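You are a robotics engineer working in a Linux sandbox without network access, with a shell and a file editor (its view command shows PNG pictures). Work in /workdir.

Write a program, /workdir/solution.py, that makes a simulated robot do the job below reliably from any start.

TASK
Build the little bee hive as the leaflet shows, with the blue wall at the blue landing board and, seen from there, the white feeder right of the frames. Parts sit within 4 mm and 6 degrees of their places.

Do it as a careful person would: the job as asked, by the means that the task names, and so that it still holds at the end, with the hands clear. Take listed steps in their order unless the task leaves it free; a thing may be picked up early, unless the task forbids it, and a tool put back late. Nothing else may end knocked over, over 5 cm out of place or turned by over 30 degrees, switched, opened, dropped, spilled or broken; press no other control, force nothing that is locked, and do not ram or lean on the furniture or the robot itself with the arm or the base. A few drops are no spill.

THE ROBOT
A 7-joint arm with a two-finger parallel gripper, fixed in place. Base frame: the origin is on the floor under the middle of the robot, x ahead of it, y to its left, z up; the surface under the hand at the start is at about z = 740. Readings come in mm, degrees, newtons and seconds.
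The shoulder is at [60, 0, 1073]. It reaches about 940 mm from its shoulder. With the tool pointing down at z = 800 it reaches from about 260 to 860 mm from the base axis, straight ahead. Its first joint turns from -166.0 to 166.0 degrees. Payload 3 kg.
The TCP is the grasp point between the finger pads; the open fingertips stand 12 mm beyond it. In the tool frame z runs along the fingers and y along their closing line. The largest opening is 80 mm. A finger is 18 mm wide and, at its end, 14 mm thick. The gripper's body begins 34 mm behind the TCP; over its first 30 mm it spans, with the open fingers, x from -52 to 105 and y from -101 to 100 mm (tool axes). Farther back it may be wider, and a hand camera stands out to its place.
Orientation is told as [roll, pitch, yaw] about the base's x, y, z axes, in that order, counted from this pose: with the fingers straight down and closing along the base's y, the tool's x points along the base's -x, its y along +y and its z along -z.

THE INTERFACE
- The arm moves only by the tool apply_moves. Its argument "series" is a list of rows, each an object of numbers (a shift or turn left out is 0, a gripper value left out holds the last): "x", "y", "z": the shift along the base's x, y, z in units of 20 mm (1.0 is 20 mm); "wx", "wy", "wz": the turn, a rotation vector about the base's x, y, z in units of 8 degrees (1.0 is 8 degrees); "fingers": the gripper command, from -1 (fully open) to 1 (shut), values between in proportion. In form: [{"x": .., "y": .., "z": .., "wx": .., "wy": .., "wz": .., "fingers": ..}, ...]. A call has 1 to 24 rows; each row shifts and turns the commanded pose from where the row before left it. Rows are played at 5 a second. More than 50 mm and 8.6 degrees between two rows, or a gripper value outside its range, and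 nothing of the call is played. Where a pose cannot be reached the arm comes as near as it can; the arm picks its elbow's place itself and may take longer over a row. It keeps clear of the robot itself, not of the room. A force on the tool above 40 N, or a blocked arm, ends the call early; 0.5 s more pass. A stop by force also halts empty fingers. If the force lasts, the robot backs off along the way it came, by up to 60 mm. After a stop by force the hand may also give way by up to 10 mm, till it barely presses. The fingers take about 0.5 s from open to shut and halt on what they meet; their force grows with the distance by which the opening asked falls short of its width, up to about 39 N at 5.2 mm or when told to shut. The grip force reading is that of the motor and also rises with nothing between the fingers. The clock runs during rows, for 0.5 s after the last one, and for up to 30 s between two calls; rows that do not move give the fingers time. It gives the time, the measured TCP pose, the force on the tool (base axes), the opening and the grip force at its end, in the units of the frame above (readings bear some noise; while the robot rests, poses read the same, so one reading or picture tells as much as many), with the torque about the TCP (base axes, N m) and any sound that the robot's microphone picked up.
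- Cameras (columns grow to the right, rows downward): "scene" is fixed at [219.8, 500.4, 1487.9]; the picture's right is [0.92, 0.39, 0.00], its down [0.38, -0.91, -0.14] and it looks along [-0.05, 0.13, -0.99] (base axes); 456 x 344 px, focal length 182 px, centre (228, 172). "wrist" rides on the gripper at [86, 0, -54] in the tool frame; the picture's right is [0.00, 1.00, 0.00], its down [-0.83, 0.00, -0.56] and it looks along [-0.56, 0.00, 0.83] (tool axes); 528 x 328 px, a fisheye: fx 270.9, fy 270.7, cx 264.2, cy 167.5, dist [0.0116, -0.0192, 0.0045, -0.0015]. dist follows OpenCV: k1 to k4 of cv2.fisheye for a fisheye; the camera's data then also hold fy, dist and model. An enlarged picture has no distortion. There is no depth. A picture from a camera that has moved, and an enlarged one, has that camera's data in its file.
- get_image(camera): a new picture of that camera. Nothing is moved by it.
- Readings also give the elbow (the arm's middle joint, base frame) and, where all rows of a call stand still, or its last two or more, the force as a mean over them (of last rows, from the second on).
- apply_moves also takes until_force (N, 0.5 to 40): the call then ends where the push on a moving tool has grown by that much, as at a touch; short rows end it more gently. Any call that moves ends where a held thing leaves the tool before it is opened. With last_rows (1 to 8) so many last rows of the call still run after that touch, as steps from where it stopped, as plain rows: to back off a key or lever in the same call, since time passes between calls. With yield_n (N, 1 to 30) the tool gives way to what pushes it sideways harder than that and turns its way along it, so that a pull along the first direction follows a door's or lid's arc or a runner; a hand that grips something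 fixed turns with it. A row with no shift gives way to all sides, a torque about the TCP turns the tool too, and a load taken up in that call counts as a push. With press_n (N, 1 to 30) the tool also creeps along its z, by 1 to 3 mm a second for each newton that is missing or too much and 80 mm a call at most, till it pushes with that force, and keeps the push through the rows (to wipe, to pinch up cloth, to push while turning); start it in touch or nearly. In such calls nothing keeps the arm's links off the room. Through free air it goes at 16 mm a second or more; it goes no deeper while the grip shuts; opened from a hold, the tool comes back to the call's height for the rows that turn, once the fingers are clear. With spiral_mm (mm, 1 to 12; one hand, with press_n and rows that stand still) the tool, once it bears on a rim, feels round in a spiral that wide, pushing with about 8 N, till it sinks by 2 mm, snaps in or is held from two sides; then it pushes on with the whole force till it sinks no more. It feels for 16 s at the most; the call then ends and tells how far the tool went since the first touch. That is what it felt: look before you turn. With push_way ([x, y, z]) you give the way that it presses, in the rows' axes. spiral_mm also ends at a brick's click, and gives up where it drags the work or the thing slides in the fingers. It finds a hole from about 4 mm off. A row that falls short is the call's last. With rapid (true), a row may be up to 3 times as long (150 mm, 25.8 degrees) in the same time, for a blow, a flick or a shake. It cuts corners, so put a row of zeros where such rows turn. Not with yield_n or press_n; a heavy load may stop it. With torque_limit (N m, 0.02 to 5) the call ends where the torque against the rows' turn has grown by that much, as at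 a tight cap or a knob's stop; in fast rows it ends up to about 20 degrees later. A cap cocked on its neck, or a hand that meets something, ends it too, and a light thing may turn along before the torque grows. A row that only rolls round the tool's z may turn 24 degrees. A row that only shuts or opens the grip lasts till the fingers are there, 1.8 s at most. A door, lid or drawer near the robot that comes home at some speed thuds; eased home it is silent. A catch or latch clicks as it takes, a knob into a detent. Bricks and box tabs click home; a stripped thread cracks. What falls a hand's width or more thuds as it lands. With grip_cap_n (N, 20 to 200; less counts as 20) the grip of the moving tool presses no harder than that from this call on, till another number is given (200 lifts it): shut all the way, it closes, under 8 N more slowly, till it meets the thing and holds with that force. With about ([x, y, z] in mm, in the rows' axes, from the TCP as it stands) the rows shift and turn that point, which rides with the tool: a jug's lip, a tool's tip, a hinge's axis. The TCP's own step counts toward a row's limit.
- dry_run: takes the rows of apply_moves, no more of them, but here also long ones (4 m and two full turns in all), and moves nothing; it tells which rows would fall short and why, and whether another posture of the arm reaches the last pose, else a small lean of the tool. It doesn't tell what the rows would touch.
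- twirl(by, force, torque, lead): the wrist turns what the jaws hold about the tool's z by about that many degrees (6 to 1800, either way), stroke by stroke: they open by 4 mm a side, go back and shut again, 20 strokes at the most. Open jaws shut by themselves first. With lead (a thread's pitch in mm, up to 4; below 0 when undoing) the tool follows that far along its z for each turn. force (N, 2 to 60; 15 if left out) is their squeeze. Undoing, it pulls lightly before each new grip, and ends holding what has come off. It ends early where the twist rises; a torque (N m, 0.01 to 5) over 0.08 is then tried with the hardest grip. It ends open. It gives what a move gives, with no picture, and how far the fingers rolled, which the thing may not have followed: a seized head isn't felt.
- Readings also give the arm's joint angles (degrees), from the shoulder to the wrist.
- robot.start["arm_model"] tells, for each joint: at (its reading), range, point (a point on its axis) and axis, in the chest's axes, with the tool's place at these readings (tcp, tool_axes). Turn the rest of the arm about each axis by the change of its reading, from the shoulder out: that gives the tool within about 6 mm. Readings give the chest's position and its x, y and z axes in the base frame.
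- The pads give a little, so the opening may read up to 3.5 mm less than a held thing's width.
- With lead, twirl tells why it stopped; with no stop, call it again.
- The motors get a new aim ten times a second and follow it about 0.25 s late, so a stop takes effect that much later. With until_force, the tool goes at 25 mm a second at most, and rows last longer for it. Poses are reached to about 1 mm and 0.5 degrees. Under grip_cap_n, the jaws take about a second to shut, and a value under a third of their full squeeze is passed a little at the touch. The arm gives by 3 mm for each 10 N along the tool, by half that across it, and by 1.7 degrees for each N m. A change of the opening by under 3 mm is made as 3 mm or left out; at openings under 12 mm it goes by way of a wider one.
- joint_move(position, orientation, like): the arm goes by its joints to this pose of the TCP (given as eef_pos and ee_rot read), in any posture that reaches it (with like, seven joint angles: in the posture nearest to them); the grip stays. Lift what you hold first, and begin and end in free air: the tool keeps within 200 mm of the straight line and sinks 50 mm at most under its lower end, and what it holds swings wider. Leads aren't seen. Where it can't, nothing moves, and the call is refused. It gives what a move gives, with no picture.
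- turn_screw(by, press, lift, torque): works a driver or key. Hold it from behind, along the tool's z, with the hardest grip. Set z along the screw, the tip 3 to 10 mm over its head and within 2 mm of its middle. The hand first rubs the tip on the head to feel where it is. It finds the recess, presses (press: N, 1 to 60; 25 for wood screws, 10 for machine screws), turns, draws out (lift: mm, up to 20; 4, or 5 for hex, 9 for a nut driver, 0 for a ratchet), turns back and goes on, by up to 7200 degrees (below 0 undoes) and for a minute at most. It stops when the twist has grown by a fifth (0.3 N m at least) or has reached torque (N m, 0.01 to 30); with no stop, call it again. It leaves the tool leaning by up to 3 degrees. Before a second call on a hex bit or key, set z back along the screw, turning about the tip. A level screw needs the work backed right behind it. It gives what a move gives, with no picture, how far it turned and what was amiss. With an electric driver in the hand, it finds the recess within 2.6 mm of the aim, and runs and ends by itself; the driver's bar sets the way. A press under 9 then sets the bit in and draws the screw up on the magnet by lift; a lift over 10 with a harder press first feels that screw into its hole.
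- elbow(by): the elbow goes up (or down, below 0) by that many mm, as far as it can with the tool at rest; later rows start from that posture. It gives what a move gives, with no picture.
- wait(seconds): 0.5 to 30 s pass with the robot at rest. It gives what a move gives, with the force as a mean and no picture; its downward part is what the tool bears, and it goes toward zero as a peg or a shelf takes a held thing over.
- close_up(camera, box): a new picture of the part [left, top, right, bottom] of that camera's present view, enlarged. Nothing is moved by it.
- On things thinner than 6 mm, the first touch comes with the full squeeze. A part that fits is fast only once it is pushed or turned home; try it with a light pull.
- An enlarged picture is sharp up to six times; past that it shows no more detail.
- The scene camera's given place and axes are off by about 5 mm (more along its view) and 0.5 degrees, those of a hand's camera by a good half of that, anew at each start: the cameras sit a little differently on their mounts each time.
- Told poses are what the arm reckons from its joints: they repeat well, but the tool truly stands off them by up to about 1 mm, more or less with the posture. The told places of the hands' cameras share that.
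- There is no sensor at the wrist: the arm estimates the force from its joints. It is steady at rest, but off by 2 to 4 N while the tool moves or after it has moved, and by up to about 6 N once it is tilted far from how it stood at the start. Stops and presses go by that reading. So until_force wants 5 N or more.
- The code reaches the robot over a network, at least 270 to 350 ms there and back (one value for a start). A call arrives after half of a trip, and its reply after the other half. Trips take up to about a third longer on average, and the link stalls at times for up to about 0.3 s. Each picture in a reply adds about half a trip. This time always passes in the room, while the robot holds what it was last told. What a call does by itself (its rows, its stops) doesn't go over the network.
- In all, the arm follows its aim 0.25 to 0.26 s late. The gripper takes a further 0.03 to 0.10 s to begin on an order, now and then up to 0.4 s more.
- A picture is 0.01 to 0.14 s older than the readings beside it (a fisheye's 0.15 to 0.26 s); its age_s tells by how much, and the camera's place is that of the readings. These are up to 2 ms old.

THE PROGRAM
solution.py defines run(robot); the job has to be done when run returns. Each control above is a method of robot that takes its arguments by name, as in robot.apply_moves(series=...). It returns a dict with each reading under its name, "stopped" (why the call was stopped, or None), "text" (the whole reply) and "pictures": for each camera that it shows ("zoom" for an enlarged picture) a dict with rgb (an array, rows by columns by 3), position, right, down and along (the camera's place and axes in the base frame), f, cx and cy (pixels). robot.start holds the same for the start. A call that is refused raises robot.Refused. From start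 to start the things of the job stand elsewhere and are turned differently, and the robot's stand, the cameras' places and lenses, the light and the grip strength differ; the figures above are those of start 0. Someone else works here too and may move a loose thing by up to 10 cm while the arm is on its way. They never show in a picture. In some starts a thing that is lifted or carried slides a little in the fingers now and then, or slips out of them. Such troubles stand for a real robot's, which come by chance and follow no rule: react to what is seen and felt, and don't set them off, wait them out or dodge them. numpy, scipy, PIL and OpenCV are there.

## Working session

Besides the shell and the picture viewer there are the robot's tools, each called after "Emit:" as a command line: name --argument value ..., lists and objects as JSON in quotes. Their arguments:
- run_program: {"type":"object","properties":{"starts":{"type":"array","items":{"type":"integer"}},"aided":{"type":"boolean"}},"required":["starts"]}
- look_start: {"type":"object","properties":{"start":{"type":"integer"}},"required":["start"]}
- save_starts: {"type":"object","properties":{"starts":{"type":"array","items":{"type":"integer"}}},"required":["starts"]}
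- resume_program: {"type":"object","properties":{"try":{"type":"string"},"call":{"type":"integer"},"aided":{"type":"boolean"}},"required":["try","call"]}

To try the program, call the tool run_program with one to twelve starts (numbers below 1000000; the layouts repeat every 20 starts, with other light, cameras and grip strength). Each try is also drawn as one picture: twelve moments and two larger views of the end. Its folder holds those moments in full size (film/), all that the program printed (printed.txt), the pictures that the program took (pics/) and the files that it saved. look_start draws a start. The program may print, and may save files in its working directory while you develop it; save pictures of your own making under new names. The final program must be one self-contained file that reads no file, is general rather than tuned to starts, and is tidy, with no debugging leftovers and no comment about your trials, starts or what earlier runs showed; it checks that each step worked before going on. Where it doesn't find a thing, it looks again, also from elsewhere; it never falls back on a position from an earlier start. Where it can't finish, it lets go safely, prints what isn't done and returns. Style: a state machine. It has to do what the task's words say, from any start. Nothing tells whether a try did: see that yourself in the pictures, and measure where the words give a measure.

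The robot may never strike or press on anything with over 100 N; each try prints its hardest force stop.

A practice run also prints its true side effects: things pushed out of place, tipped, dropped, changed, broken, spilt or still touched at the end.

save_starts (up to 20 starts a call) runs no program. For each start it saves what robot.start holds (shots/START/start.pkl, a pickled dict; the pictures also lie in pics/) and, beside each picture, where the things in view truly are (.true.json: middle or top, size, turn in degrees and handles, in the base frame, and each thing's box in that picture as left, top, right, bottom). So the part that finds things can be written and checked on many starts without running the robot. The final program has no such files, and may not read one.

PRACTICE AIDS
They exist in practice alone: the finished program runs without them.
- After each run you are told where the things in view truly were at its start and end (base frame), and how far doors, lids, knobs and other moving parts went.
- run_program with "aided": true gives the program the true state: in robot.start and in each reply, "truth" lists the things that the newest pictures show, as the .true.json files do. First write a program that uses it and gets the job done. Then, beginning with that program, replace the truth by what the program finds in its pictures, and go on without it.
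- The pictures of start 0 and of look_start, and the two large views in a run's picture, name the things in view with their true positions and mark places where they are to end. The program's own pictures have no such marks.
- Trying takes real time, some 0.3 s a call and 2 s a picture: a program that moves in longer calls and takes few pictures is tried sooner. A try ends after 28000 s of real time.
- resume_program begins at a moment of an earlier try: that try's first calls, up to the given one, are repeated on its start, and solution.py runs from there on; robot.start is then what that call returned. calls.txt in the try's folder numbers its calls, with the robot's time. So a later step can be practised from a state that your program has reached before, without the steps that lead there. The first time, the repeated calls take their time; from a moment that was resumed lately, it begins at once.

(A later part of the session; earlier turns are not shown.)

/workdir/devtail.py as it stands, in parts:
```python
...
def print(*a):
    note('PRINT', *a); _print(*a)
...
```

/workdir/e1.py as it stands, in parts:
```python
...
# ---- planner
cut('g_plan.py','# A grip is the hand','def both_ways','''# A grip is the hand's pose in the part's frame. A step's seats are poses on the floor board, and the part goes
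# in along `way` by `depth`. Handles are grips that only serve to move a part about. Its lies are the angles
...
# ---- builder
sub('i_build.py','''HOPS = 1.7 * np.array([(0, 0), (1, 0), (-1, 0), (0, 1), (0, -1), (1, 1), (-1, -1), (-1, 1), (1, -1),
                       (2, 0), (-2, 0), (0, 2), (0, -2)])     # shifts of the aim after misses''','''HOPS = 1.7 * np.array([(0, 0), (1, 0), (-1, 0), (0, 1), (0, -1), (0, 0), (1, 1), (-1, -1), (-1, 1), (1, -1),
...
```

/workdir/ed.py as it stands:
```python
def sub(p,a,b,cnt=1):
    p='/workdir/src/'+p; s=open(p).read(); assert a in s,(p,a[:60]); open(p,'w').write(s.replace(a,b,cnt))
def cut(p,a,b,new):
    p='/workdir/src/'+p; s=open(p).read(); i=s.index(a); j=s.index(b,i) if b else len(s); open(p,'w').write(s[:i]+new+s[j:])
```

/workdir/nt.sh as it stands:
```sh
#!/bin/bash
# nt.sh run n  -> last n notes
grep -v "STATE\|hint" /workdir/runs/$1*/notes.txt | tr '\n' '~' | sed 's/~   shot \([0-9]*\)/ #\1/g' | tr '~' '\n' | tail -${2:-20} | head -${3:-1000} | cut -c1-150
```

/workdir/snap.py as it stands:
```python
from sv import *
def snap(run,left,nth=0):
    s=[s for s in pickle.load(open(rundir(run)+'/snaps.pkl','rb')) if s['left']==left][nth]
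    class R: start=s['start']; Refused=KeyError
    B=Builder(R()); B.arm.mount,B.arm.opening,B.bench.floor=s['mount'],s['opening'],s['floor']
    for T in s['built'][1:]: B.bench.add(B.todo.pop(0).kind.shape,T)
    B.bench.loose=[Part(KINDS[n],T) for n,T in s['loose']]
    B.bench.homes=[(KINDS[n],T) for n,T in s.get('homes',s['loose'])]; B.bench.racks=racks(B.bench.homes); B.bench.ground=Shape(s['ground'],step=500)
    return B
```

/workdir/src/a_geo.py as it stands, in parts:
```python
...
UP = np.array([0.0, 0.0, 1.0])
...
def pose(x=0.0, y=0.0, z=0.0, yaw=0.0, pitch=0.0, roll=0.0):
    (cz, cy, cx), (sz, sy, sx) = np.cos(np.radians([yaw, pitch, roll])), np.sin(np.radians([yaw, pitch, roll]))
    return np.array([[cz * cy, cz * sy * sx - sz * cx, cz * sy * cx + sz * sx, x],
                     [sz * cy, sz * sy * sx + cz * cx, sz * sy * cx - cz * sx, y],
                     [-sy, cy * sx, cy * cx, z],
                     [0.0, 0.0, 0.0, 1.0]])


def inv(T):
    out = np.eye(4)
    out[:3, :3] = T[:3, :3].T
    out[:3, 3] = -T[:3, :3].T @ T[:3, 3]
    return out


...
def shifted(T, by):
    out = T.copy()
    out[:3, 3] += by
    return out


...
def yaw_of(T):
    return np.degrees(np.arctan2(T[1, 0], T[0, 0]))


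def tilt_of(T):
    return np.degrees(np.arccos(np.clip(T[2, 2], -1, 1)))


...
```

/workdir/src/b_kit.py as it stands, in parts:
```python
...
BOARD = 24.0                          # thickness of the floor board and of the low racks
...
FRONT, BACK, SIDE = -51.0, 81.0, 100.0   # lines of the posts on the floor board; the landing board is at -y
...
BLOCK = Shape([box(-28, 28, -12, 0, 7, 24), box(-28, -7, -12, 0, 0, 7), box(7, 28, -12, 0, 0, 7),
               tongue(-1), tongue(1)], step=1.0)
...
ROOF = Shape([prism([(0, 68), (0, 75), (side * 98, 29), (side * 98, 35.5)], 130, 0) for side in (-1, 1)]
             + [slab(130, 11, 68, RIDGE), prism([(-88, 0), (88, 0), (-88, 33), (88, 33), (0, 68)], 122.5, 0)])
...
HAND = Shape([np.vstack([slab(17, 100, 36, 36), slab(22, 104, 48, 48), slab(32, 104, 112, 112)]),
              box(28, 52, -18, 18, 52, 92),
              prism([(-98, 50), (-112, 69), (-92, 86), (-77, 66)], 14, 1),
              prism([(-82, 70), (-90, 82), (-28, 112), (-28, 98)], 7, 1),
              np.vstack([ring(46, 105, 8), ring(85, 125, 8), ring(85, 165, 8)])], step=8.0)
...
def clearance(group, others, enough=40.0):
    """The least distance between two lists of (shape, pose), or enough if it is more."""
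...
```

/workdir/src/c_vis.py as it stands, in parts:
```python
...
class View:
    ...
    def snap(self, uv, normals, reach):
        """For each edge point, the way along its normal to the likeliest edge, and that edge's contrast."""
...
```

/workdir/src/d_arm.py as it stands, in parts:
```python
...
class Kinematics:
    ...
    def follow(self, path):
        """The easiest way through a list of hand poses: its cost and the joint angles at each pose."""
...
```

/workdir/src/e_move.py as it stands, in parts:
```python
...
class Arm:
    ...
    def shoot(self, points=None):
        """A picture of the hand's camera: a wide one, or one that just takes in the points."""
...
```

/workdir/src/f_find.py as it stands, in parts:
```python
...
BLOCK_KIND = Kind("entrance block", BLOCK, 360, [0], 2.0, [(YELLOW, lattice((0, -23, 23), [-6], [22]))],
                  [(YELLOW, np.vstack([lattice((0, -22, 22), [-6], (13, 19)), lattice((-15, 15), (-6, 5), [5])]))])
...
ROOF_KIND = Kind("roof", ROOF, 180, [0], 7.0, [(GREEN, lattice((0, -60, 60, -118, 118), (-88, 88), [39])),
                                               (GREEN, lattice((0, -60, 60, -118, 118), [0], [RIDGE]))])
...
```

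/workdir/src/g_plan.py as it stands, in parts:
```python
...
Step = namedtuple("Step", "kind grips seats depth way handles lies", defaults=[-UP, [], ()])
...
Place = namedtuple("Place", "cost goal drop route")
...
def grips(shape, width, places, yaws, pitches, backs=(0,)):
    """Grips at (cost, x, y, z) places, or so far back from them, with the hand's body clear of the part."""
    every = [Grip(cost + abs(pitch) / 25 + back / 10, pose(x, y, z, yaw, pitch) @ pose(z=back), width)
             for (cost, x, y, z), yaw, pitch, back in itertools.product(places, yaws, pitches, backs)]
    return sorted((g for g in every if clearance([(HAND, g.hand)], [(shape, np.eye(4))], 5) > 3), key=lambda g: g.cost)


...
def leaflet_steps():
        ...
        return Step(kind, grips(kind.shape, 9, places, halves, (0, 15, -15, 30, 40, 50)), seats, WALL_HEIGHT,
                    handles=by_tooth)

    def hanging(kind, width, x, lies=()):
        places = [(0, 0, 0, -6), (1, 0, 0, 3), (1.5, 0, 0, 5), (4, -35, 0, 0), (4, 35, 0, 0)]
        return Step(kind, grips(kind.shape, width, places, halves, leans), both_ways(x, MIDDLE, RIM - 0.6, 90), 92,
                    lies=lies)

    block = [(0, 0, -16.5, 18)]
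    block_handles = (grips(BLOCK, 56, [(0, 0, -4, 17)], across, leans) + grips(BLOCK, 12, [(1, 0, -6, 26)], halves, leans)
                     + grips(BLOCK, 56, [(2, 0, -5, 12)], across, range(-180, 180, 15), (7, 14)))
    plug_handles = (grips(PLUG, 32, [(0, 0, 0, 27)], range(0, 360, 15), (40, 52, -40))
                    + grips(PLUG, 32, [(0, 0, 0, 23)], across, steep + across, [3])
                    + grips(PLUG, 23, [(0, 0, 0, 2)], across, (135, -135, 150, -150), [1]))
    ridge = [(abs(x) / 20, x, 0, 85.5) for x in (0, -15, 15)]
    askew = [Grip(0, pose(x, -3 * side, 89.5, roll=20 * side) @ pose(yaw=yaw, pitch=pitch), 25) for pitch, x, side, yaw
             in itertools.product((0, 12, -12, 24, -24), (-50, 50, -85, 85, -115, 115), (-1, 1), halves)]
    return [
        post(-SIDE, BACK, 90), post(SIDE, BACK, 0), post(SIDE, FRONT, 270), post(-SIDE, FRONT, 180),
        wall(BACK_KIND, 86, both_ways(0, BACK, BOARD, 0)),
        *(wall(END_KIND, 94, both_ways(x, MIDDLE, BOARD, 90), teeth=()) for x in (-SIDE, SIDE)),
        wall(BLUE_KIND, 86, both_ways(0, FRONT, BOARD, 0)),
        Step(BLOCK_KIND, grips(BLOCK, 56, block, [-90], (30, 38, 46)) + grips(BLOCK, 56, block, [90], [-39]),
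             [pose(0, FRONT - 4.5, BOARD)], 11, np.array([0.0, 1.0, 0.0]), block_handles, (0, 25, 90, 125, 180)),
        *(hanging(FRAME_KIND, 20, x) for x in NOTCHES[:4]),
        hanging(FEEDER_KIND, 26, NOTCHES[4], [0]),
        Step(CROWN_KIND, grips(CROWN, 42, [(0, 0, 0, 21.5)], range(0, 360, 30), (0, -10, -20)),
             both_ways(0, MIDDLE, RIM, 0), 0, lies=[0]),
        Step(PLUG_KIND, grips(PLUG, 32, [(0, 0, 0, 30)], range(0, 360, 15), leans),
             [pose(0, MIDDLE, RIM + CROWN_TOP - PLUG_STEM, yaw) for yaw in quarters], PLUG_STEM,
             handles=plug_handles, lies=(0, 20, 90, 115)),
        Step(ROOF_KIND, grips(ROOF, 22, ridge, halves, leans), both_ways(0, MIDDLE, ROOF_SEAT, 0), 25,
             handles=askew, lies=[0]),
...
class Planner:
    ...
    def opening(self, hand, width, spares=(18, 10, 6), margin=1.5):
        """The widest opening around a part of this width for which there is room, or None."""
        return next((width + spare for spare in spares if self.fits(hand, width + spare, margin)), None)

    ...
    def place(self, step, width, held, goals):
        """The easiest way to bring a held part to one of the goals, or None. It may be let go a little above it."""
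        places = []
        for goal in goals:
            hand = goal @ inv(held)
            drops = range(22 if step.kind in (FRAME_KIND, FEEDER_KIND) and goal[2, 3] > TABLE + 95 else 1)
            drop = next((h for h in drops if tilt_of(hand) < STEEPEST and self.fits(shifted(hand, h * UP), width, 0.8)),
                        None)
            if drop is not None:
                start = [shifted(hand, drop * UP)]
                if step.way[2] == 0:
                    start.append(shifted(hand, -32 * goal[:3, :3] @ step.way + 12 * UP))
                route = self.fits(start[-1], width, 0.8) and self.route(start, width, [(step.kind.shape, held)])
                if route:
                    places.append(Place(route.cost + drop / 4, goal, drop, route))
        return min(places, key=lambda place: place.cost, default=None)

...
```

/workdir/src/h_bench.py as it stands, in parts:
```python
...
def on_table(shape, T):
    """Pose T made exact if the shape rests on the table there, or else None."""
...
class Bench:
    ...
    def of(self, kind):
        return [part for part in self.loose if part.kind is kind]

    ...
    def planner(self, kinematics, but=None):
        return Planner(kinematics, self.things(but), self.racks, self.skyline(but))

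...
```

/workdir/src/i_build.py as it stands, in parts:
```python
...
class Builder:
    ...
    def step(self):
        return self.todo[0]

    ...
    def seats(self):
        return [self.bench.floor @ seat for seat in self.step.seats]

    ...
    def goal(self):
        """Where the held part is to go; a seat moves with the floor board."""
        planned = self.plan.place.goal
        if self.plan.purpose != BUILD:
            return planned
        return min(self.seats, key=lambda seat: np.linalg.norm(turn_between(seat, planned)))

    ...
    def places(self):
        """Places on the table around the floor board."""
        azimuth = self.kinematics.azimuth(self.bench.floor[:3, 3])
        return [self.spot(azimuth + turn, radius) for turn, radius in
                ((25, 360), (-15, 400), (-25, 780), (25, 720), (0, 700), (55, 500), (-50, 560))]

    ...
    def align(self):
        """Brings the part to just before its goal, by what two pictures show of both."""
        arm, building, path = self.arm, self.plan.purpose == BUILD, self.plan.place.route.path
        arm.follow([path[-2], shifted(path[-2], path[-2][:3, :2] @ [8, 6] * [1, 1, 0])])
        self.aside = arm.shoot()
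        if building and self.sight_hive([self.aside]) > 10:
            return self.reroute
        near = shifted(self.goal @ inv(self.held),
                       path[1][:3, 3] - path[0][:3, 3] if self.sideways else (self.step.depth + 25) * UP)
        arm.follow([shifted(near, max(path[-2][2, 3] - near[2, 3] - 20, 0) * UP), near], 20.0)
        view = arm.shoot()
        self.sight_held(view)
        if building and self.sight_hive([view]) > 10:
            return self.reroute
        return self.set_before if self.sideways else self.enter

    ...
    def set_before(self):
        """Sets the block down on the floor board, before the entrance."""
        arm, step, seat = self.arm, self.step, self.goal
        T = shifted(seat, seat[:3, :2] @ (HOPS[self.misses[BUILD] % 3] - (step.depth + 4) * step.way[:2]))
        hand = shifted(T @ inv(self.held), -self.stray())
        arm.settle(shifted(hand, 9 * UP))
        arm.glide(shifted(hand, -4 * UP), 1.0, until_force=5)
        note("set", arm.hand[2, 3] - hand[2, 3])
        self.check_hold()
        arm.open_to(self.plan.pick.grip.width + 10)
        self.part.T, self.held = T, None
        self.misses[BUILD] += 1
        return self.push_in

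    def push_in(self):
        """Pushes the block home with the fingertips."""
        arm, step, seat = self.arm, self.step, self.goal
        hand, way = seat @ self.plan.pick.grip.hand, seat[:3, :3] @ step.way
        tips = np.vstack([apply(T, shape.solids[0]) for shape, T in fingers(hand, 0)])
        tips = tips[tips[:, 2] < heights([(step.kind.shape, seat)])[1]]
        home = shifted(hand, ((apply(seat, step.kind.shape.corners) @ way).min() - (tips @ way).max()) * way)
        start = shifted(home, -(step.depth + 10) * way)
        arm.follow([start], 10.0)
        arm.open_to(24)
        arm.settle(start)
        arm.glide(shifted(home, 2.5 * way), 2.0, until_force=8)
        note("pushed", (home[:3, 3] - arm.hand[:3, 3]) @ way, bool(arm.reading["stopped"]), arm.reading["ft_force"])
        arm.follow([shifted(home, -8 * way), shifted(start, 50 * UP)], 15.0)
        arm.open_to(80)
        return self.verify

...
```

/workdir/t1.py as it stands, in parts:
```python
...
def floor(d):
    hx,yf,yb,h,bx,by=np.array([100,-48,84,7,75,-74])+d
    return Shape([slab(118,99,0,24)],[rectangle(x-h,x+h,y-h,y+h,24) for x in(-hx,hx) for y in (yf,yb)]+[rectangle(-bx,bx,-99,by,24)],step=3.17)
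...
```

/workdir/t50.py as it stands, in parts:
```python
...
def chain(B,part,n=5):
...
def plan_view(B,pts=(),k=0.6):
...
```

Emit:
run_program --starts '[69,70,77,79]'

```text
start 69: the program ran to its end; ended at 1441 s after 814 calls; force stops 0; side effects: none; picture: runs/022_start69/film.png
truly, at the start (base frame, mm): hive floor board middle [439.0, -352.0, 752.0], turned 95.0 degrees; corner post middle [593.0, -260.0, 807.0], turned -90.0 degrees; corner post middle [593.0, -320.0, 807.0], turned 0.0 degrees; corner post middle [593.0, -380.0, 807.0], turned -90.0 degrees; corner post middle [593.0, -440.0, 807.0], turned 0.0 degrees; end wall middle [284.0, -70.0, 798.0], turned -90.0 degrees; end wall middle [330.0, -70.0, 798.0], turned -90.0 degrees; notched wall middle [376.0, -70.0, 798.0], turned -90.0 degrees; entrance wall middle [422.0, -70.0, 798.0], turned -90.0 degrees; comb frame middle [553.0, 34.0, 796.0], turned -90.0 degrees; comb frame middle [553.0, -13.0, 796.0], turned -90.0 degrees; comb frame middle [553.0, -60.0, 796.0], turned -90.0 degrees; comb frame middle [553.0, -107.0, 796.0], turned -90.0 degrees; syrup feeder middle [553.0, -154.0, 798.0], turned -90.0 degrees; entrance block middle [276.0, -280.0, 752.0], turned 169.0 degrees; crown board middle [320.0, -623.0, 751.0], turned -80.0 degrees
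truly, at the end (base frame, mm): hive floor board middle [439.0, -352.0, 752.0], turned 95.0 degrees; corner post middle [480.0, -248.0, 807.0], turned 5.0 degrees; corner post middle [349.0, -260.0, 807.0], turned 95.0 degrees; corner post middle [367.0, -459.0, 808.0], turned -175.0 degrees; corner post middle [498.0, -447.0, 808.0], turned -85.0 degrees; end wall middle [415.0, -254.0, 816.0], turned 6.0 degrees; end wall middle [433.0, -453.0, 816.0], turned 5.0 degrees; notched wall middle [358.0, -360.0, 816.0], turned 95.0 degrees; entrance wall middle [489.0, -348.0, 816.0], turned -85.0 degrees; comb frame middle [422.0, -318.0, 823.0], turned -85.0 degrees; comb frame middle [428.0, -390.0, 823.0], turned -85.0 degrees; comb frame middle [431.0, -425.0, 823.0], turned 95.0 degrees; comb frame middle [426.0, -354.0, 823.0], turned -85.0 degrees; syrup feeder middle [417.0, -282.0, 825.0], turned -85.0 degrees; crown board middle [332.0, -690.0, 751.0], turned -80.0 degrees; cork bung middle [278.0, -351.0, 755.0], turned 178.0 degrees
crown board: the hive is not where it was
crown board: the hive is not where it was
crown board: the hive is not where it was
crown board: the hive is not where it was
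crown board: it has moved
crown board: the hive is not where it was
Not done: crown board, plug, roof
t=1440 cpu=172 shots=188

start 70: the program ran to its end; ended at 1323 s after 747 calls; force stops 0; side effects: none; picture: runs/022_start70/film.png
truly, at the start (base frame, mm): hive floor board middle [338.0, 458.0, 752.0], turned -4.0 degrees; corner post middle [260.0, 643.0, 807.0], turned 0.0 degrees; corner post middle [320.0, 643.0, 807.0], turned 90.0 degrees; corner post middle [380.0, 643.0, 807.0], turned 0.0 degrees; corner post middle [440.0, 643.0, 807.0], turned 90.0 degrees; end wall middle [70.0, 334.0, 798.0], turned 0.0 degrees; end wall middle [70.0, 380.0, 798.0], turned 0.0 degrees; notched wall middle [70.0, 426.0, 798.0], turned 0.0 degrees; entrance wall middle [70.0, 472.0, 798.0], turned 0.0 degrees; comb frame middle [-34.0, 603.0, 796.0], turned 0.0 degrees; comb frame middle [13.0, 603.0, 796.0], turned 0.0 degrees; comb frame middle [60.0, 603.0, 796.0], turned 0.0 degrees; comb frame middle [107.0, 603.0, 796.0], turned 0.0 degrees; syrup feeder middle [154.0, 603.0, 798.0], turned 0.0 degrees; entrance block middle [518.0, 384.0, 752.0], turned 145.0 degrees; crown board middle [726.0, 371.0, 751.0], turned -176.0 degrees
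truly, at the end (base frame, mm): hive floor board middle [338.0, 457.0, 752.0], turned -4.0 degrees; corner post middle [434.0, 399.0, 807.0], turned -95.0 degrees; corner post middle [244.0, 545.0, 807.0], turned 86.0 degrees; corner post middle [444.0, 531.0, 807.0], turned -4.0 degrees; corner post middle [234.0, 414.0, 808.0], turned 176.0 degrees; end wall middle [439.0, 465.0, 816.0], turned -94.0 degrees; end wall middle [239.0, 480.0, 816.0], turned -94.0 degrees; notched wall middle [343.0, 538.0, 816.0], turned 176.0 degrees; entrance wall middle [334.0, 407.0, 816.0], turned 176.0 degrees; comb frame middle [267.0, 477.0, 823.0], turned 176.0 degrees; comb frame middle [302.0, 474.0, 823.0], turned -4.0 degrees; comb frame middle [338.0, 473.0, 823.0], turned -4.0 degrees; comb frame middle [375.0, 470.0, 823.0], turned -4.0 degrees; syrup feeder middle [410.0, 466.0, 825.0], turned -4.0 degrees; crown board middle [726.0, 369.0, 751.0], turned -176.0 degrees; cork bung middle [505.0, 318.0, 755.0], turned 132.0 degrees
frame: the arm was stopped: stopped in row 4: the held thing left the tool; the commanded pose is now the measured one
crown board: the hive is not where it was
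crown board: the hive is not where it was
crown board: the arm was stopped: stopped in row 6: the held thing left the tool; the commanded pose is now the measured one
crown board: the hive is not where it was
crown board: the hive is not where it was
crown board: the hive is not where it was
Not done: crown board, plug, roof
t=1322 cpu=136 shots=159

start 77: the program ran to its end; ended at 1381 s after 784 calls; force stops 0; side effects: none; picture: runs/022_start77/film.png
truly, at the start (base frame, mm): hive floor board middle [558.0, 265.0, 752.0], turned -45.0 degrees; corner post middle [603.0, 448.0, 807.0], turned -45.0 degrees; corner post middle [645.0, 405.0, 807.0], turned 45.0 degrees; corner post middle [688.0, 363.0, 807.0], turned -45.0 degrees; corner post middle [730.0, 321.0, 807.0], turned 45.0 degrees; end wall middle [250.0, 364.0, 798.0], turned -45.0 degrees; end wall middle [283.0, 396.0, 798.0], turned -45.0 degrees; notched wall middle [315.0, 429.0, 798.0], turned -45.0 degrees; entrance wall middle [348.0, 461.0, 798.0], turned -45.0 degrees; comb frame middle [367.0, 627.0, 796.0], turned -45.0 degrees; comb frame middle [400.0, 594.0, 796.0], turned -45.0 degrees; comb frame middle [433.0, 561.0, 796.0], turned -45.0 degrees; comb frame middle [466.0, 528.0, 796.0], turned -45.0 degrees; syrup feeder middle [500.0, 494.0, 798.0], turned -45.0 degrees; entrance block middle [344.0, 302.0, 752.0], turned 3.0 degrees; crown board middle [686.0, 27.0, 751.0], turned -44.0 degrees
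truly, at the end (base frame, mm): hive floor board middle [558.0, 265.0, 752.0], turned -45.0 degrees; corner post middle [593.0, 159.0, 807.0], turned -135.0 degrees; corner post middle [686.0, 252.0, 807.0], turned -45.0 degrees; corner post middle [545.0, 394.0, 808.0], turned 45.0 degrees; corner post middle [451.0, 301.0, 808.0], turned 135.0 degrees; end wall middle [498.0, 347.0, 816.0], turned 45.0 degrees; end wall middle [639.0, 206.0, 816.0], turned -135.0 degrees; notched wall middle [615.0, 323.0, 816.0], turned -45.0 degrees; entrance wall middle [522.0, 230.0, 816.0], turned 135.0 degrees; comb frame middle [594.0, 251.0, 823.0], turned -45.0 degrees; comb frame middle [518.0, 328.0, 823.0], turned 135.0 degrees; comb frame middle [544.0, 303.0, 823.0], turned -45.0 degrees; comb frame middle [569.0, 277.0, 823.0], turned 135.0 degrees; syrup feeder middle [620.0, 226.0, 825.0], turned 135.0 degrees; entrance block middle [518.0, 226.0, 776.0], turned -45.0 degrees; crown board middle [686.0, 28.0, 751.0], turned -44.0 degrees
post: it has moved
post: it has moved
crown board: the hive is not where it was
crown board: the hive is not where it was
crown board: the hive is not where it was
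crown board: the hive is not where it was
crown board: the hive is not where it was
crown board: the hive is not where it was
Not done: crown board, plug, roof
t=1381 cpu=127 shots=164

start 79: the program ran to its end; ended at 1021 s after 497 calls; force stops 2, the hardest at 40 N; side effects: none; picture: runs/022_start79/film.png
truly, at the start (base frame, mm): hive floor board middle [333.0, 470.0, 752.0], turned 91.0 degrees; corner post middle [210.0, 643.0, 807.0], turned 0.0 degrees; corner post middle [270.0, 643.0, 807.0], turned 90.0 degrees; corner post middle [330.0, 643.0, 807.0], turned 0.0 degrees; corner post middle [390.0, 643.0, 807.0], turned 90.0 degrees; end wall middle [20.0, 334.0, 798.0], turned 0.0 degrees; end wall middle [20.0, 380.0, 798.0], turned 0.0 degrees; notched wall middle [20.0, 426.0, 798.0], turned 0.0 degrees; entrance wall middle [20.0, 472.0, 798.0], turned 0.0 degrees; comb frame middle [-84.0, 603.0, 796.0], turned 0.0 degrees; comb frame middle [-37.0, 603.0, 796.0], turned 0.0 degrees; comb frame middle [10.0, 603.0, 796.0], turned 0.0 degrees; comb frame middle [57.0, 603.0, 796.0], turned 0.0 degrees; syrup feeder middle [104.0, 603.0, 798.0], turned 0.0 degrees; entrance block middle [139.0, 368.0, 752.0], turned 156.0 degrees; crown board middle [587.0, 378.0, 751.0], turned -7.0 degrees
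truly, at the end (base frame, mm): hive floor board middle [333.0, 470.0, 752.0], turned 91.0 degrees; corner post middle [254.0, 368.0, 807.0], turned -178.0 degrees; corner post middle [381.0, 571.0, 807.0], turned 1.0 degrees; corner post middle [249.0, 568.0, 807.0], turned 91.0 degrees; corner post middle [386.0, 371.0, 807.0], turned -88.0 degrees; end wall middle [314.0, 570.0, 816.0], turned -178.0 degrees; end wall middle [320.0, 370.0, 816.0], turned 1.0 degrees; notched wall middle [252.0, 468.0, 816.0], turned -89.0 degrees; entrance wall middle [383.0, 472.0, 816.0], turned 92.0 degrees; comb frame middle [-84.0, 603.0, 796.0], turned 0.0 degrees; comb frame middle [-37.0, 603.0, 796.0], turned 0.0 degrees; comb frame middle [10.0, 603.0, 796.0], turned 0.0 degrees; comb frame middle [57.0, 603.0, 796.0], turned 0.0 degrees; syrup feeder middle [104.0, 603.0, 798.0], turned 0.0 degrees; entrance block middle [147.0, 355.0, 752.0], turned -46.0 degrees; crown board middle [587.0, 378.0, 751.0], turned -7.0 degrees
Not done: entrance block, frame, frame, frame, frame, feeder, crown board, plug, roof
t=1021 cpu=225 shots=125
```

```bash
cd /workdir && grep -n "plan crown" runs/022_start77/notes.txt | head -1; ./nt.sh 022_start77 400 | grep -A14 -m1 "plan crown"; echo; ./nt.sh 022_start79 400 | grep -A60 -m1 "plan entrance"
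```

```text
513:941 plan crown board build 0. 0. [0.,0.,21.5] 0. 0.
941 plan crown board build 0. 0. [0.,0.,21.5] 0. 0. #110
947 there 0.83 [-0.35,0.01,-0.] -0.16 #111
950 there 0.71 [-0.28,0.08,-0.] -0.04
960 gap False 41.6 [1.23,0.14] [-1.2,-0.4,-0.7] #112
968 hive 0. 0.01 [-0.24,-0.12] 0.07
968 hive 125. 0.05 [-153.86,-15.52] 38.93
968 PRINT crown board: the hive is not where it was #113 #114
980 held 0.96 [-0.28,0.41,-0.99] 0.1 False
980 stray [-0.05,-0.29,-0.]
984 entry [0.,0.] False 23.63 [-0.8,-0.9,-1.9] [0.12,0.,0.09]
986 slide False 4.63 [-1.4,0.7,-3.2] [-0.17,-0.09,0.06]
988 seat True 0.53 [-1.4,1.,0.3] [-0.22,-0.04,0.12] #115 #116 #117 #118
1012 seek 0.89 [684.31,27.32,740.] 136.13 0.
1012 hive 0. 0.88 [0.07,-0.19] 0.18
1012 plan crown board build 0. 0. [0.,0.,21.5] 0. 0. #119

556 plan entrance block set down 1.01 2.66 [0.,-6.,26.] 0. 0. #75
574 there 0.83 [-0.33,0.16,0.] -0.07 #76
576 there 0.83 [0.18,-0.59,0.] 0.05
586 gap False 11.8 [0.21,0.5] [0.9,1.8,-0.8]
590 leg [21.46,-4.56,71.32,135.47,-28.8,83.25,-134.55]
593 leg [-6.08,27.17,100.24,136.39,-45.68,91.12,-161.77]
593 refused it found no way there; nothing moved [143.1,374.1,990.21] [24.,-3.8,68.8,135.2,-29.2,83.8,-134.1] [143.39,373.41,975.95] [24.03,-31.39,-84
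593 refused it found no way there; nothing moved [143.1,374.1,990.21] [24.,-3.8,68.8,135.2,-29.2,83.8,-134.1] [139.44,361.23,955.] [0.,0.,-45.] [-27.6
593 refused it found no way there; nothing moved [143.1,374.1,990.21] [24.,-3.8,68.8,135.2,-29.2,83.8,-134.1] [139.44,361.23,955.] [0.,0.,-45.] [24.,-
602 held 0.91 [-0.57,0.69,-0.41] 0.19 False
602 stray [0.05,0.53,-0.]
607 entry [0.,0.] False 34.81 [1.2,3.8,1.] [-0.43,0.17,-0.16]
609 slide False 3.81 [1.3,1.9,0.] [-0.2,0.18,-0.12]
611 seat True 0.21 [1.2,1.8,-0.4] [-0.19,0.12,-0.19] #79 #80 #81 #82
637 seek 0.83 [138.89,350.82,740.] -45.3 0.
637 hive 0. 0.89 [0.15,0.02] -0.
637 plan entrance block drag 0.27 0.52 [-0.,-0.5,36.] 0. 0. #83
659 there 0.89 [-0.05,0.18,-0.] 0.12 #84
661 there 0.89 [-0.06,0.15,-0.] 0.
669 dragged [10.55,-10.66,0.] [0.1,2.9,3.] #85 #86 #87 #88
688 seek 0.85 [141.86,348.18,740.] -45.42 0.
688 hive 0. 0.84 [-0.24,-0.16] -0.03
688 plan entrance block drag 2.58 2.58 [-0.,-0.5,36.] 0. 0.
688 leg [20.11,30.4,70.36,114.45,-31.24,105.91,-93.35]
714 leg [-5.2,47.37,96.09,131.61,-47.63,96.06,-141.17] #89
720 there 0.89 [-0.21,0.57,0.] 0.04 #90
722 there 0.9 [0.08,0.17,0.] 0.02
730 dragged [-15.,0.11,0.] [3.5,1.2,2.]
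735 leg [-0.14,27.23,97.89,135.07,-47.93,95.57,-139.55]
737 leg [31.83,2.66,63.08,132.27,-32.9,90.31,-92.7] #91 #92 #93 #94
754 seek 0.85 [140.46,348.67,740.] -45.26 0.
754 hive 0. 0.87 [0.16,0.22] 0.08
754 plan entrance block drag 0.32 0.58 [-0.,-0.5,36.] 0. 0. #95
774 there 0.91 [0.02,0.39,-0.] -0.1 #96
776 there 0.9 [-0.22,0.05,-0.] -0.
785 dragged [10.56,-10.66,0.] [-0.1,3.,2.8] #97 #98 #99 #100
803 seek 0.83 [143.37,346.97,740.] -45.42 0.
803 hive 0. 0.84 [-0.1,-0.06] -0.02
803 plan entrance block drag 0.35 0.08 [-0.,-0.5,36.] 0. 0. #101
828 there 0.9 [-0.18,0.29,-0.] 0.1 #102
830 there 0.9 [0.04,0.23,-0.] 0.02
838 dragged [10.68,10.53,0.] [0.9,2.6,0.4] #103 #104 #105 #106
858 seek 0.84 [143.6,347.11,740.] -45.4 0.
858 hive 0. 0.87 [0.03,-0.17] -0.02
858 plan entrance block drag 0.34 0.08 [-0.,-0.5,36.] 0. 0. #107
884 there 0.9 [-0.16,0.09,-0.] 0.07 #108
886 there 0.91 [-0.05,0.33,-0.] 0.01
895 dragged [10.68,10.53,0.] [-0.6,-1.1,2.5] #109 #110 #111 #112
914 seek 0.83 [146.09,349.25,740.] -45.56 0.
914 hive 0. 0.85 [-0.06,0.26] 0.03
914 plan entrance block drag 0.27 0.05 [0.,-0.5,36.] 0. 0. #113
934 there 0.9 [-0.18,0.43,-0.] 0.18 #114
936 there 0.9 [0.05,-0.17,-0.] -0.
945 dragged [10.71,10.5,0.] [-0.9,0.,3.2] #115 #116 #117 #118
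964 seek 0.83 [148.9,351.78,740.] -45.5 0.
964 hive 0. 0.88 [0.01,-0.21] -0.05
964 plan entrance block drag 0.2 0.05 [-0.,-0.5,36.] 0. 0. #119
990 there 0.9 [0.05,0.12,-0.] 0.04 #120
992 there 0.9 [-0.57,0.25,-0.] 0.01
1001 dragged [-21.03,21.4,0.] [1.4,1.,1.] #121 #122 #123 #124
1021 seek 0.82 [146.37,354.96,740.] -45.53 0.
```

```bash
cd /workdir && export OMP_NUM_THREADS=1 && python - <<'E'
from ed import *
sub('i_build.py','''        self.aside = arm.shoot()
''','''        self.aside, self.part.T = arm.shoot(), arm.hand @ self.held
''')
E
grep -n "entrance" runs/020_start59/notes.txt | head -3; grep -n "banned\|PRINT\|plan entr" runs/022_start79/notes.txt | head -5
python - <<'E'
from t50 import *
for run in ('022_start79','020_start59'):
    B=snap(run,9,0); part=B.bench.of(BLOCK_KIND)[0]; st=B.step; P=B.bench.planner(B.kinematics,part); T=part.T
    print(T[:3,3],yaw_of(T),on_table(BLOCK,T) is not None, B.bench.floor[:2,3],yaw_of(B.bench.floor))
    print(chain(B,copy.copy(part),2))
    print([ (g.width,round(tilt_of(T@g.hand)),P.opening(T@g.hand,g.width)) for g in st.handles if tilt_of(T@g.hand)<55 and P.opening(T@g.hand,g.width)])
    print([P.place(st,56,inv(g.hand),B.seats) and round(P.place(st,56,inv(g.hand),B.seats).cost,1) for g in st.grips])
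    if run[:3]=='022': cv2.imwrite('pics/m.png',plan_view(B,[],0.8)[:, :900])
E
```

```text
64:134 hint entrance block 0.79 [138.3,366.71]
65:134 examined entrance block 0.79 [137.63,366.65,740.] 156.4
342:649 plan entrance block slide 0.15 0.12 [0.,-6.,26.] 0. 0.
318:556 plan entrance block set down 1.01 2.66 [0.,-6.,26.] 0. 0.
352:637 plan entrance block drag 0.27 0.52 [-0.,-0.5,36.] 0. 0.
368:688 plan entrance block drag 2.58 2.58 [-0.,-0.5,36.] 0. 0.
388:754 plan entrance block drag 0.32 0.58 [-0.,-0.5,36.] 0. 0.
404:803 plan entrance block drag 0.35 0.08 [-0.,-0.5,36.] 0. 0.
[137.77 366.59 740.  ] 156.34729646376763 True [331.56 469.8 ] 91.52058588731127
NONE 4s
[(56, 15, 74), (56, 15, 74), (56, 28, 74), (56, 28, 74), (12, 0, 30), (12, 0, 30), (12, 15, 30), (12, 15, 30), (12, 28, 30), (56, 15, 74), (56, 15, 74), (56, 30, 74), (56, 30, 74), (56, 15, 74), (56, 15, 74), (56, 30, 74), (56, 30, 74), (56, 45, 74)]
[None, None, None, None]
[137.92 367.01 740.  ] 156.3764874357104 True [332.58 469.99] 91.38471183635626
NONE 4s
[(56, 15, 74), (56, 15, 74), (56, 28, 74), (56, 28, 74), (12, 0, 30), (12, 0, 30), (12, 15, 30), (12, 15, 30), (12, 28, 30), (56, 15, 74), (56, 15, 74), (56, 30, 74), (56, 30, 74), (56, 15, 74), (56, 15, 74), (56, 30, 74), (56, 30, 74), (56, 45, 74)]
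[None, None, None, None]
```

View /workdir/pics/m.png

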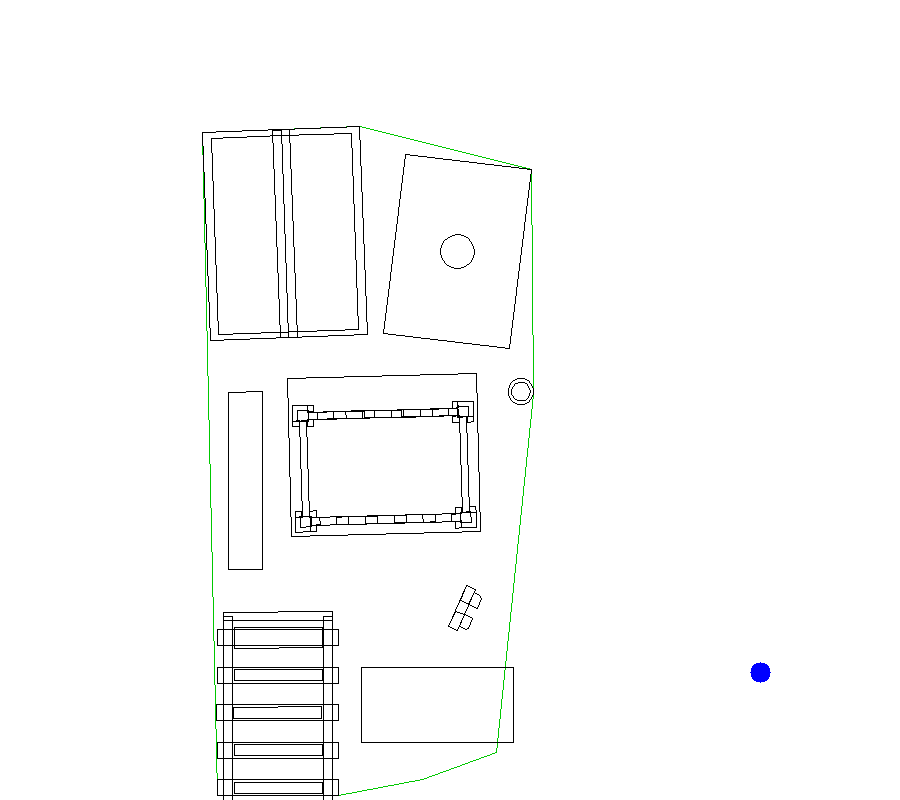

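```bash
cd /workdir && export OMP_NUM_THREADS=1 && python - <<'E'
from t50 import *
for run in ['022_start79']+[f'020_start{k}' for k in range(49,61)]+[f'019_start{k}' for k in range(45,49)]+['018_start41','018_start43','018_start44']:
    try: B=snap(run,9,0)
    except Exception as e: continue
    part=B.bench.of(BLOCK_KIND)[0]; st=B.step; P=B.bench.planner(B.kinematics,part); goal=B.seats[0]
    out=[]
    for g in st.grips:
        hand=goal@g.hand
        c=[round(clearance([(HAND,shifted(hand,-d*goal[:3,1]+u*UP))],P.things,20)) for d,u in ((0,0),(15,0),(22,12),(32,12))]
        pl=P.place(st,56,inv(g.hand),B.seats)
        out.append(f"{round(tilt_of(hand))}:{c} {pl and round(pl.cost,1)} k{B.kinematics.follow([hand])[0]:.1f}")
    print(run[-2:],' | '.join(out))
E
```

```text
79 30:[9, 5, 5, 0] None k0.0 | 38:[4, 0, 0, 0] None k0.1 | 46:[0, -1, 0, 0] None k0.1 | 39:[3, 0, 0, 0] None k0.1
49 30:[9, 7, 17, 17] 0.0 k0.0 | 38:[12, 12, 20, 20] 0.0 k0.0 | 46:[14, 16, 20, 20] 0.0 k0.0 | 39:[1, 14, 20, 20] None k0.4
51 30:[9, 7, 17, 17] 1.4 k0.7 | 38:[12, 12, 20, 20] 1.9 k1.2 | 46:[14, 8, 16, 16] 1.5 k1.4 | 39:[-9, 3, 12, 20] None k1.3
52 30:[9, 7, 17, 17] 0.6 k0.2 | 38:[12, 12, 20, 20] 1.2 k1.1 | 46:[14, 16, 20, 20] 1.4 k1.4 | 39:[8, 19, 20, 20] 1.2 k1.2
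53 30:[9, 7, 17, 17] 0.5 k0.4 | 38:[12, 12, 20, 20] 0.6 k0.5 | 46:[10, 8, 16, 16] 0.9 k0.6 | 39:[4, 13, 20, 20] None k0.5
54 30:[9, 7, 17, 17] 1.2 k1.0 | 38:[12, 12, 20, 20] 1.4 k1.3 | 46:[14, 16, 20, 20] 1.8 k1.5 | 39:[8, 19, 20, 20] 2.1 k1.3
55 30:[9, 7, 17, 17] 0.7 k0.5 | 38:[12, 12, 20, 20] 1.3 k0.6 | 46:[14, 16, 20, 20] 2.0 k0.6 | 39:[8, 19, 20, 20] 1.4 k0.5
56 30:[9, 7, 17, 17] 0.9 k0.5 | 38:[12, 12, 20, 20] 1.7 k1.2 | 46:[14, 16, 20, 20] 1.5 k1.3 | 39:[8, 19, 20, 20] 1.8 k1.2
57 30:[9, 7, 17, 17] 1.8 k1.4 | 38:[12, 12, 20, 20] 1.7 k1.7 | 46:[14, 16, 20, 20] 2.2 k2.2 | 39:[8, 19, 20, 20] 1.7 k1.7
58 30:[9, 7, 17, 17] 1.0 k0.7 | 38:[12, 12, 20, 20] 1.8 k1.3 | 46:[14, 16, 20, 20] 1.5 k1.5 | 39:[8, 19, 20, 20] 1.9 k1.3
59 30:[9, 5, 5, 1] None k0.0 | 38:[4, 1, 1, 1] None k0.1 | 46:[1, -1, 1, 0] None k0.1 | 39:[3, 1, 1, 1] None k0.1
60 30:[9, 7, 17, 17] 0.1 k0.1 | 38:[12, 12, 20, 20] 0.1 k0.1 | 46:[14, 16, 20, 20] 0.1 k0.1 | 39:[8, 17, 20, 20] 0.1 k0.1
45 30:[9, 7, 17, 17] 1.9 k1.0 | 38:[12, 12, 20, 20] 1.9 k1.2 | 46:[14, 16, 20, 20] 2.1 k1.3 | 39:[8, 19, 20, 20] 1.3 k1.2
46 30:[9, 7, 17, 17] 1.6 k1.4 | 38:[12, 12, 20, 20] 2.2 k2.0 | 46:[14, 16, 20, 20] 3.7 k3.6 | 39:[8, 19, 20, 20] 2.5 k2.4
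47 30:[9, 7, 17, 17] 1.7 k1.4 | 38:[12, 12, 20, 20] 2.2 k2.0 | 46:[14, 16, 20, 17] 3.8 k3.6 | 39:[8, 19, 20, 20] 2.3 k2.1
48 30:[9, 7, 17, 17] 1.0 k0.6 | 38:[12, 12, 20, 20] 1.3 k0.9 | 46:[10, 8, 16, 20] 1.9 k1.0 | 39:[8, 19, 20, 20] 1.8 k0.8
43 30:[9, 7, 17, 17] 0.8 k0.6 | 38:[12, 12, 20, 20] 1.5 k0.7 | 46:[14, 16, 20, 20] 2.0 k0.8 | 39:[8, 19, 20, 20] 1.6 k0.7
44 30:[9, 7, 17, 17] 0.9 k0.5 | 38:[12, 12, 20, 20] 1.0 k0.6 | 46:[8, 8, 20, 20] 2.5 k0.6 | 39:[8, 19, 20, 20] 1.3 k0.5
```

```bash
cd /workdir && export OMP_NUM_THREADS=1 && python - <<'E'
from t50 import *
for run in ['022_start79','020_start59']:
    B=snap(run,9,0)
    part=B.bench.of(BLOCK_KIND)[0]; st=B.step; P=B.bench.planner(B.kinematics,part); goal=B.seats[0]
    roof=[(ROOF,B.bench.of(ROOF_KIND)[0].T)]; hive=[(B.bench.hive,B.bench.floor)]
    for pitch in (26,28,30):
        hand=goal@pose(0,-16.5,18,-90,pitch)
        print(pitch,'hive',[round(clearance([(HAND,shifted(hand,-d*goal[:3,1]))],hive,20)) for d in (7,12,18,24)])
        for d in (12,20,24,27):
            print('  ',d,[round(clearance([(HAND,shifted(hand,-d*goal[:3,1]+u*UP))],roof,20)) for u in (0,4,8,12,20,30,50)])
E
```

```text
26 hive [7, 6, 5, 4]
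   12 [10, 13, 13, 15, 18, 20, 20]
   20 [5, 7, 10, 10, 14, 17, 20]
   24 [3, 5, 6, 8, 10, 15, 20]
   27 [1, 3, 4, 7, 10, 14, 20]
28 hive [7, 7, 6, 5]
   12 [8, 12, 12, 13, 16, 20, 20]
   20 [4, 5, 8, 8, 13, 16, 20]
   24 [1, 3, 4, 7, 9, 14, 20]
   27 [0, 1, 3, 5, 8, 13, 20]
30 hive [8, 8, 7, 6]
   12 [6, 10, 10, 11, 15, 20, 20]
   20 [1, 3, 6, 7, 12, 15, 20]
   24 [0, 1, 3, 5, 8, 13, 20]
   27 [0, 0, 1, 3, 7, 12, 20]
26 hive [7, 6, 5, 4]
   12 [10, 13, 13, 15, 17, 20, 20]
   20 [5, 7, 9, 9, 14, 16, 20]
   24 [2, 5, 5, 8, 10, 15, 20]
   27 [1, 2, 4, 7, 9, 14, 20]
28 hive [7, 7, 6, 5]
   12 [8, 11, 11, 13, 16, 20, 20]
   20 [3, 5, 8, 8, 13, 15, 20]
   24 [1, 2, 4, 7, 9, 14, 20]
   27 [1, 1, 2, 5, 8, 13, 20]
30 hive [8, 8, 7, 6]
   12 [6, 9, 9, 11, 15, 20, 20]
   20 [1, 3, 6, 7, 12, 14, 20]
   24 [1, 1, 3, 5, 8, 13, 20]
   27 [1, 1, 1, 3, 7, 12, 20]
```

```bash
cd /workdir && export OMP_NUM_THREADS=1 && python - <<'E'
from ed import *
cut('g_plan.py','''                start = [shifted(hand, drop * UP)]''','''        return min(places''','''                start, tight = [shifted(hand, drop * UP)], 0
                if step.way[2] == 0:
                    start.append(shifted(hand, -25 * goal[:3, :3] @ step.way + 8 * UP))
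                    tight = max(8 - clearance([(HAND, start[-1])], self.things, 8.0), 0)
                route = tight < 7 and self.route(start, width, [(step.kind.shape, held)])
                if route:
                    places.append(Place(route.cost + drop / 4 + tight / 2, goal, drop, route))
''')
sub('g_plan.py','''    block = [(0, 0, -16.5, 18)]
''','''    block_grips = [grip for z, yaw, pitches in ((18, -90, (30, 38, 46)), (21, -90, [27]), (18, 90, [-39]))
                   for grip in grips(BLOCK, 56, [((z - 18) / 5, 0, -16.5, z)], [yaw], pitches)]
''')
sub('g_plan.py','''        Step(BLOCK_KIND, grips(BLOCK, 56, block, [-90], (30, 38, 46)) + grips(BLOCK, 56, block, [90], [-39]),
             [pose(0, FRONT - 4.5, BOARD)], 11, np.array([0.0, 1.0, 0.0]), block_handles, (0, 25, 90, 125, 180)),
''','''        Step(BLOCK_KIND, sorted(block_grips, key=lambda grip: grip.cost), [pose(0, FRONT - 4.5, BOARD)], 11,
             np.array([0.0, 1.0, 0.0]), block_handles, (0, 25, 90, 125, 180)),
''')
sub('i_build.py','(step.depth + 4) * step.way[:2]','(step.depth + 2) * step.way[:2]')
sub('i_build.py','start = shifted(home, -(step.depth + 10) * way)','start = shifted(home, -(step.depth + 5) * way)')
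E
python - <<'E'
from t50 import *
for run in ['022_start79']+[f'020_start{k}' for k in range(49,61)]+[f'019_start{k}' for k in range(45,49)]+['018_start41','018_start43','018_start44']:
    try: B=snap(run,9,0)
    except Exception as e: continue
    print(run[-2:],chain(B,B.bench.of(BLOCK_KIND)[0],3))
E
./nt.sh 022_start77 400 | grep -A22 -m1 "plan entrance" | grep -v "there\|leg"; ./nt.sh 022_start69 400 | grep "^... set\|pushed"; ./nt.sh 022_start70 400 | grep "^... set\|pushed"
```

```text
79 slide[w12 t0>0 [138. 367.] lie0 1s] build[w56 t27>27 [387. 471.] lie0 0s]
49 slide[w12 t15>15 [ 277. -281.] lie0 1s] build[w56 t30>30 [ 495. -348.] lie0 0s]
51 slide[w12 t0>0 [401. 199.] lie0 1s] build[w56 t30>30 [589. 163.] lie0 0s]
52 build[w56 t30>30 [327. 550.] lie0 0s]
53 slide[w12 t0>0 [ 298. -271.] lie0 1s] build[w56 t30>30 [ 398. -439.] lie0 0s]
54 build[w56 t30>30 [290. 480.] lie0 0s]
55 slide[w56 t0>0 [ 236. -257.] lie0 1s] build[w56 t27>27 [ 379. -416.] lie0 0s]
56 slide[w56 t15>15 [169. 385.] lie0 1s] build[w56 t30>30 [356. 477.] lie0 0s]
57 slide[w12 t0>0 [344. 303.] lie0 1s] build[w56 t30>30 [519. 226.] lie0 0s]
58 build[w56 t30>30 [326. 495.] lie0 0s]
59 slide[w12 t0>0 [138. 367.] lie0 1s] build[w56 t27>27 [388. 471.] lie0 0s]
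60 build[w56 t27>27 [330. 543.] lie0 0s]
45 build[w56 t30>30 [352. 398.] lie0 0s]
46 build[w56 t27>27 [433. 409.] lie0 0s]
47 build[w56 t27>27 [516. 326.] lie0 0s]
48 build[w56 t38>38 [ 362. -351.] lie0 0s]
43 slide[w56 t0>0 [ 261. -294.] lie0 1s] build[w56 t27>27 [ 388. -335.] lie0 0s]
44 slide[w12 t15>15 [ 308. -243.] lie0 1s] build[w56 t30>30 [ 383. -400.] lie0 0s]
563 plan entrance block slide 0. 0.01 [0.,-6.,26.] 0. 0. #74
582 gap False 11.7 [0.46,0.05] [-1.7,0.,-0.8]
588 plan entrance block build 3.3 1.9 [0.,-16.5,18.] 30. 0. #76
607 gap False 55.6 [0.4,0.44] [-0.3,0.9,-2.8] #78
616 hive 0. 0.86 [0.33,0.94] -0.1 #79
620 held 0.93 [0.34,-0.83,-1.12] 1.02 False
620 hive 0. 0.85 [0.04,0.46] -0.03
620 stray [-0.21,-0.5,-0.]
628 set -0.17
639 pushed -0.48 False [-1.9,-2.8,-3.2] #80
642 hive 0. 0.79 [0.07,0.09] 0.
642 verify True 0.26 [-0.03,0.96,1.29] -0.03 #81 #82 #83 #84
661 seek 0.93 [518.18,227.05,764.03] -44.99 1.15
661 hive 0. 0.86 [-0.27,-1.] -0.03
661 plan frame build 1. 2.25 [0.,0.,3.] 0. 9. #85
692 gap False 19. [0.22,0.09] [-0.1,-0.4,0.7] #87
704 hive 0. 0.55 [0.26,-0.15] -0.05 #88
678 set -0.48
685 pushed -1.29 False [4.5,3.2,-0.5] #95
582 set 0.34
593 pushed -1.82 False [0.2,-0.3,3.5] #76
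```

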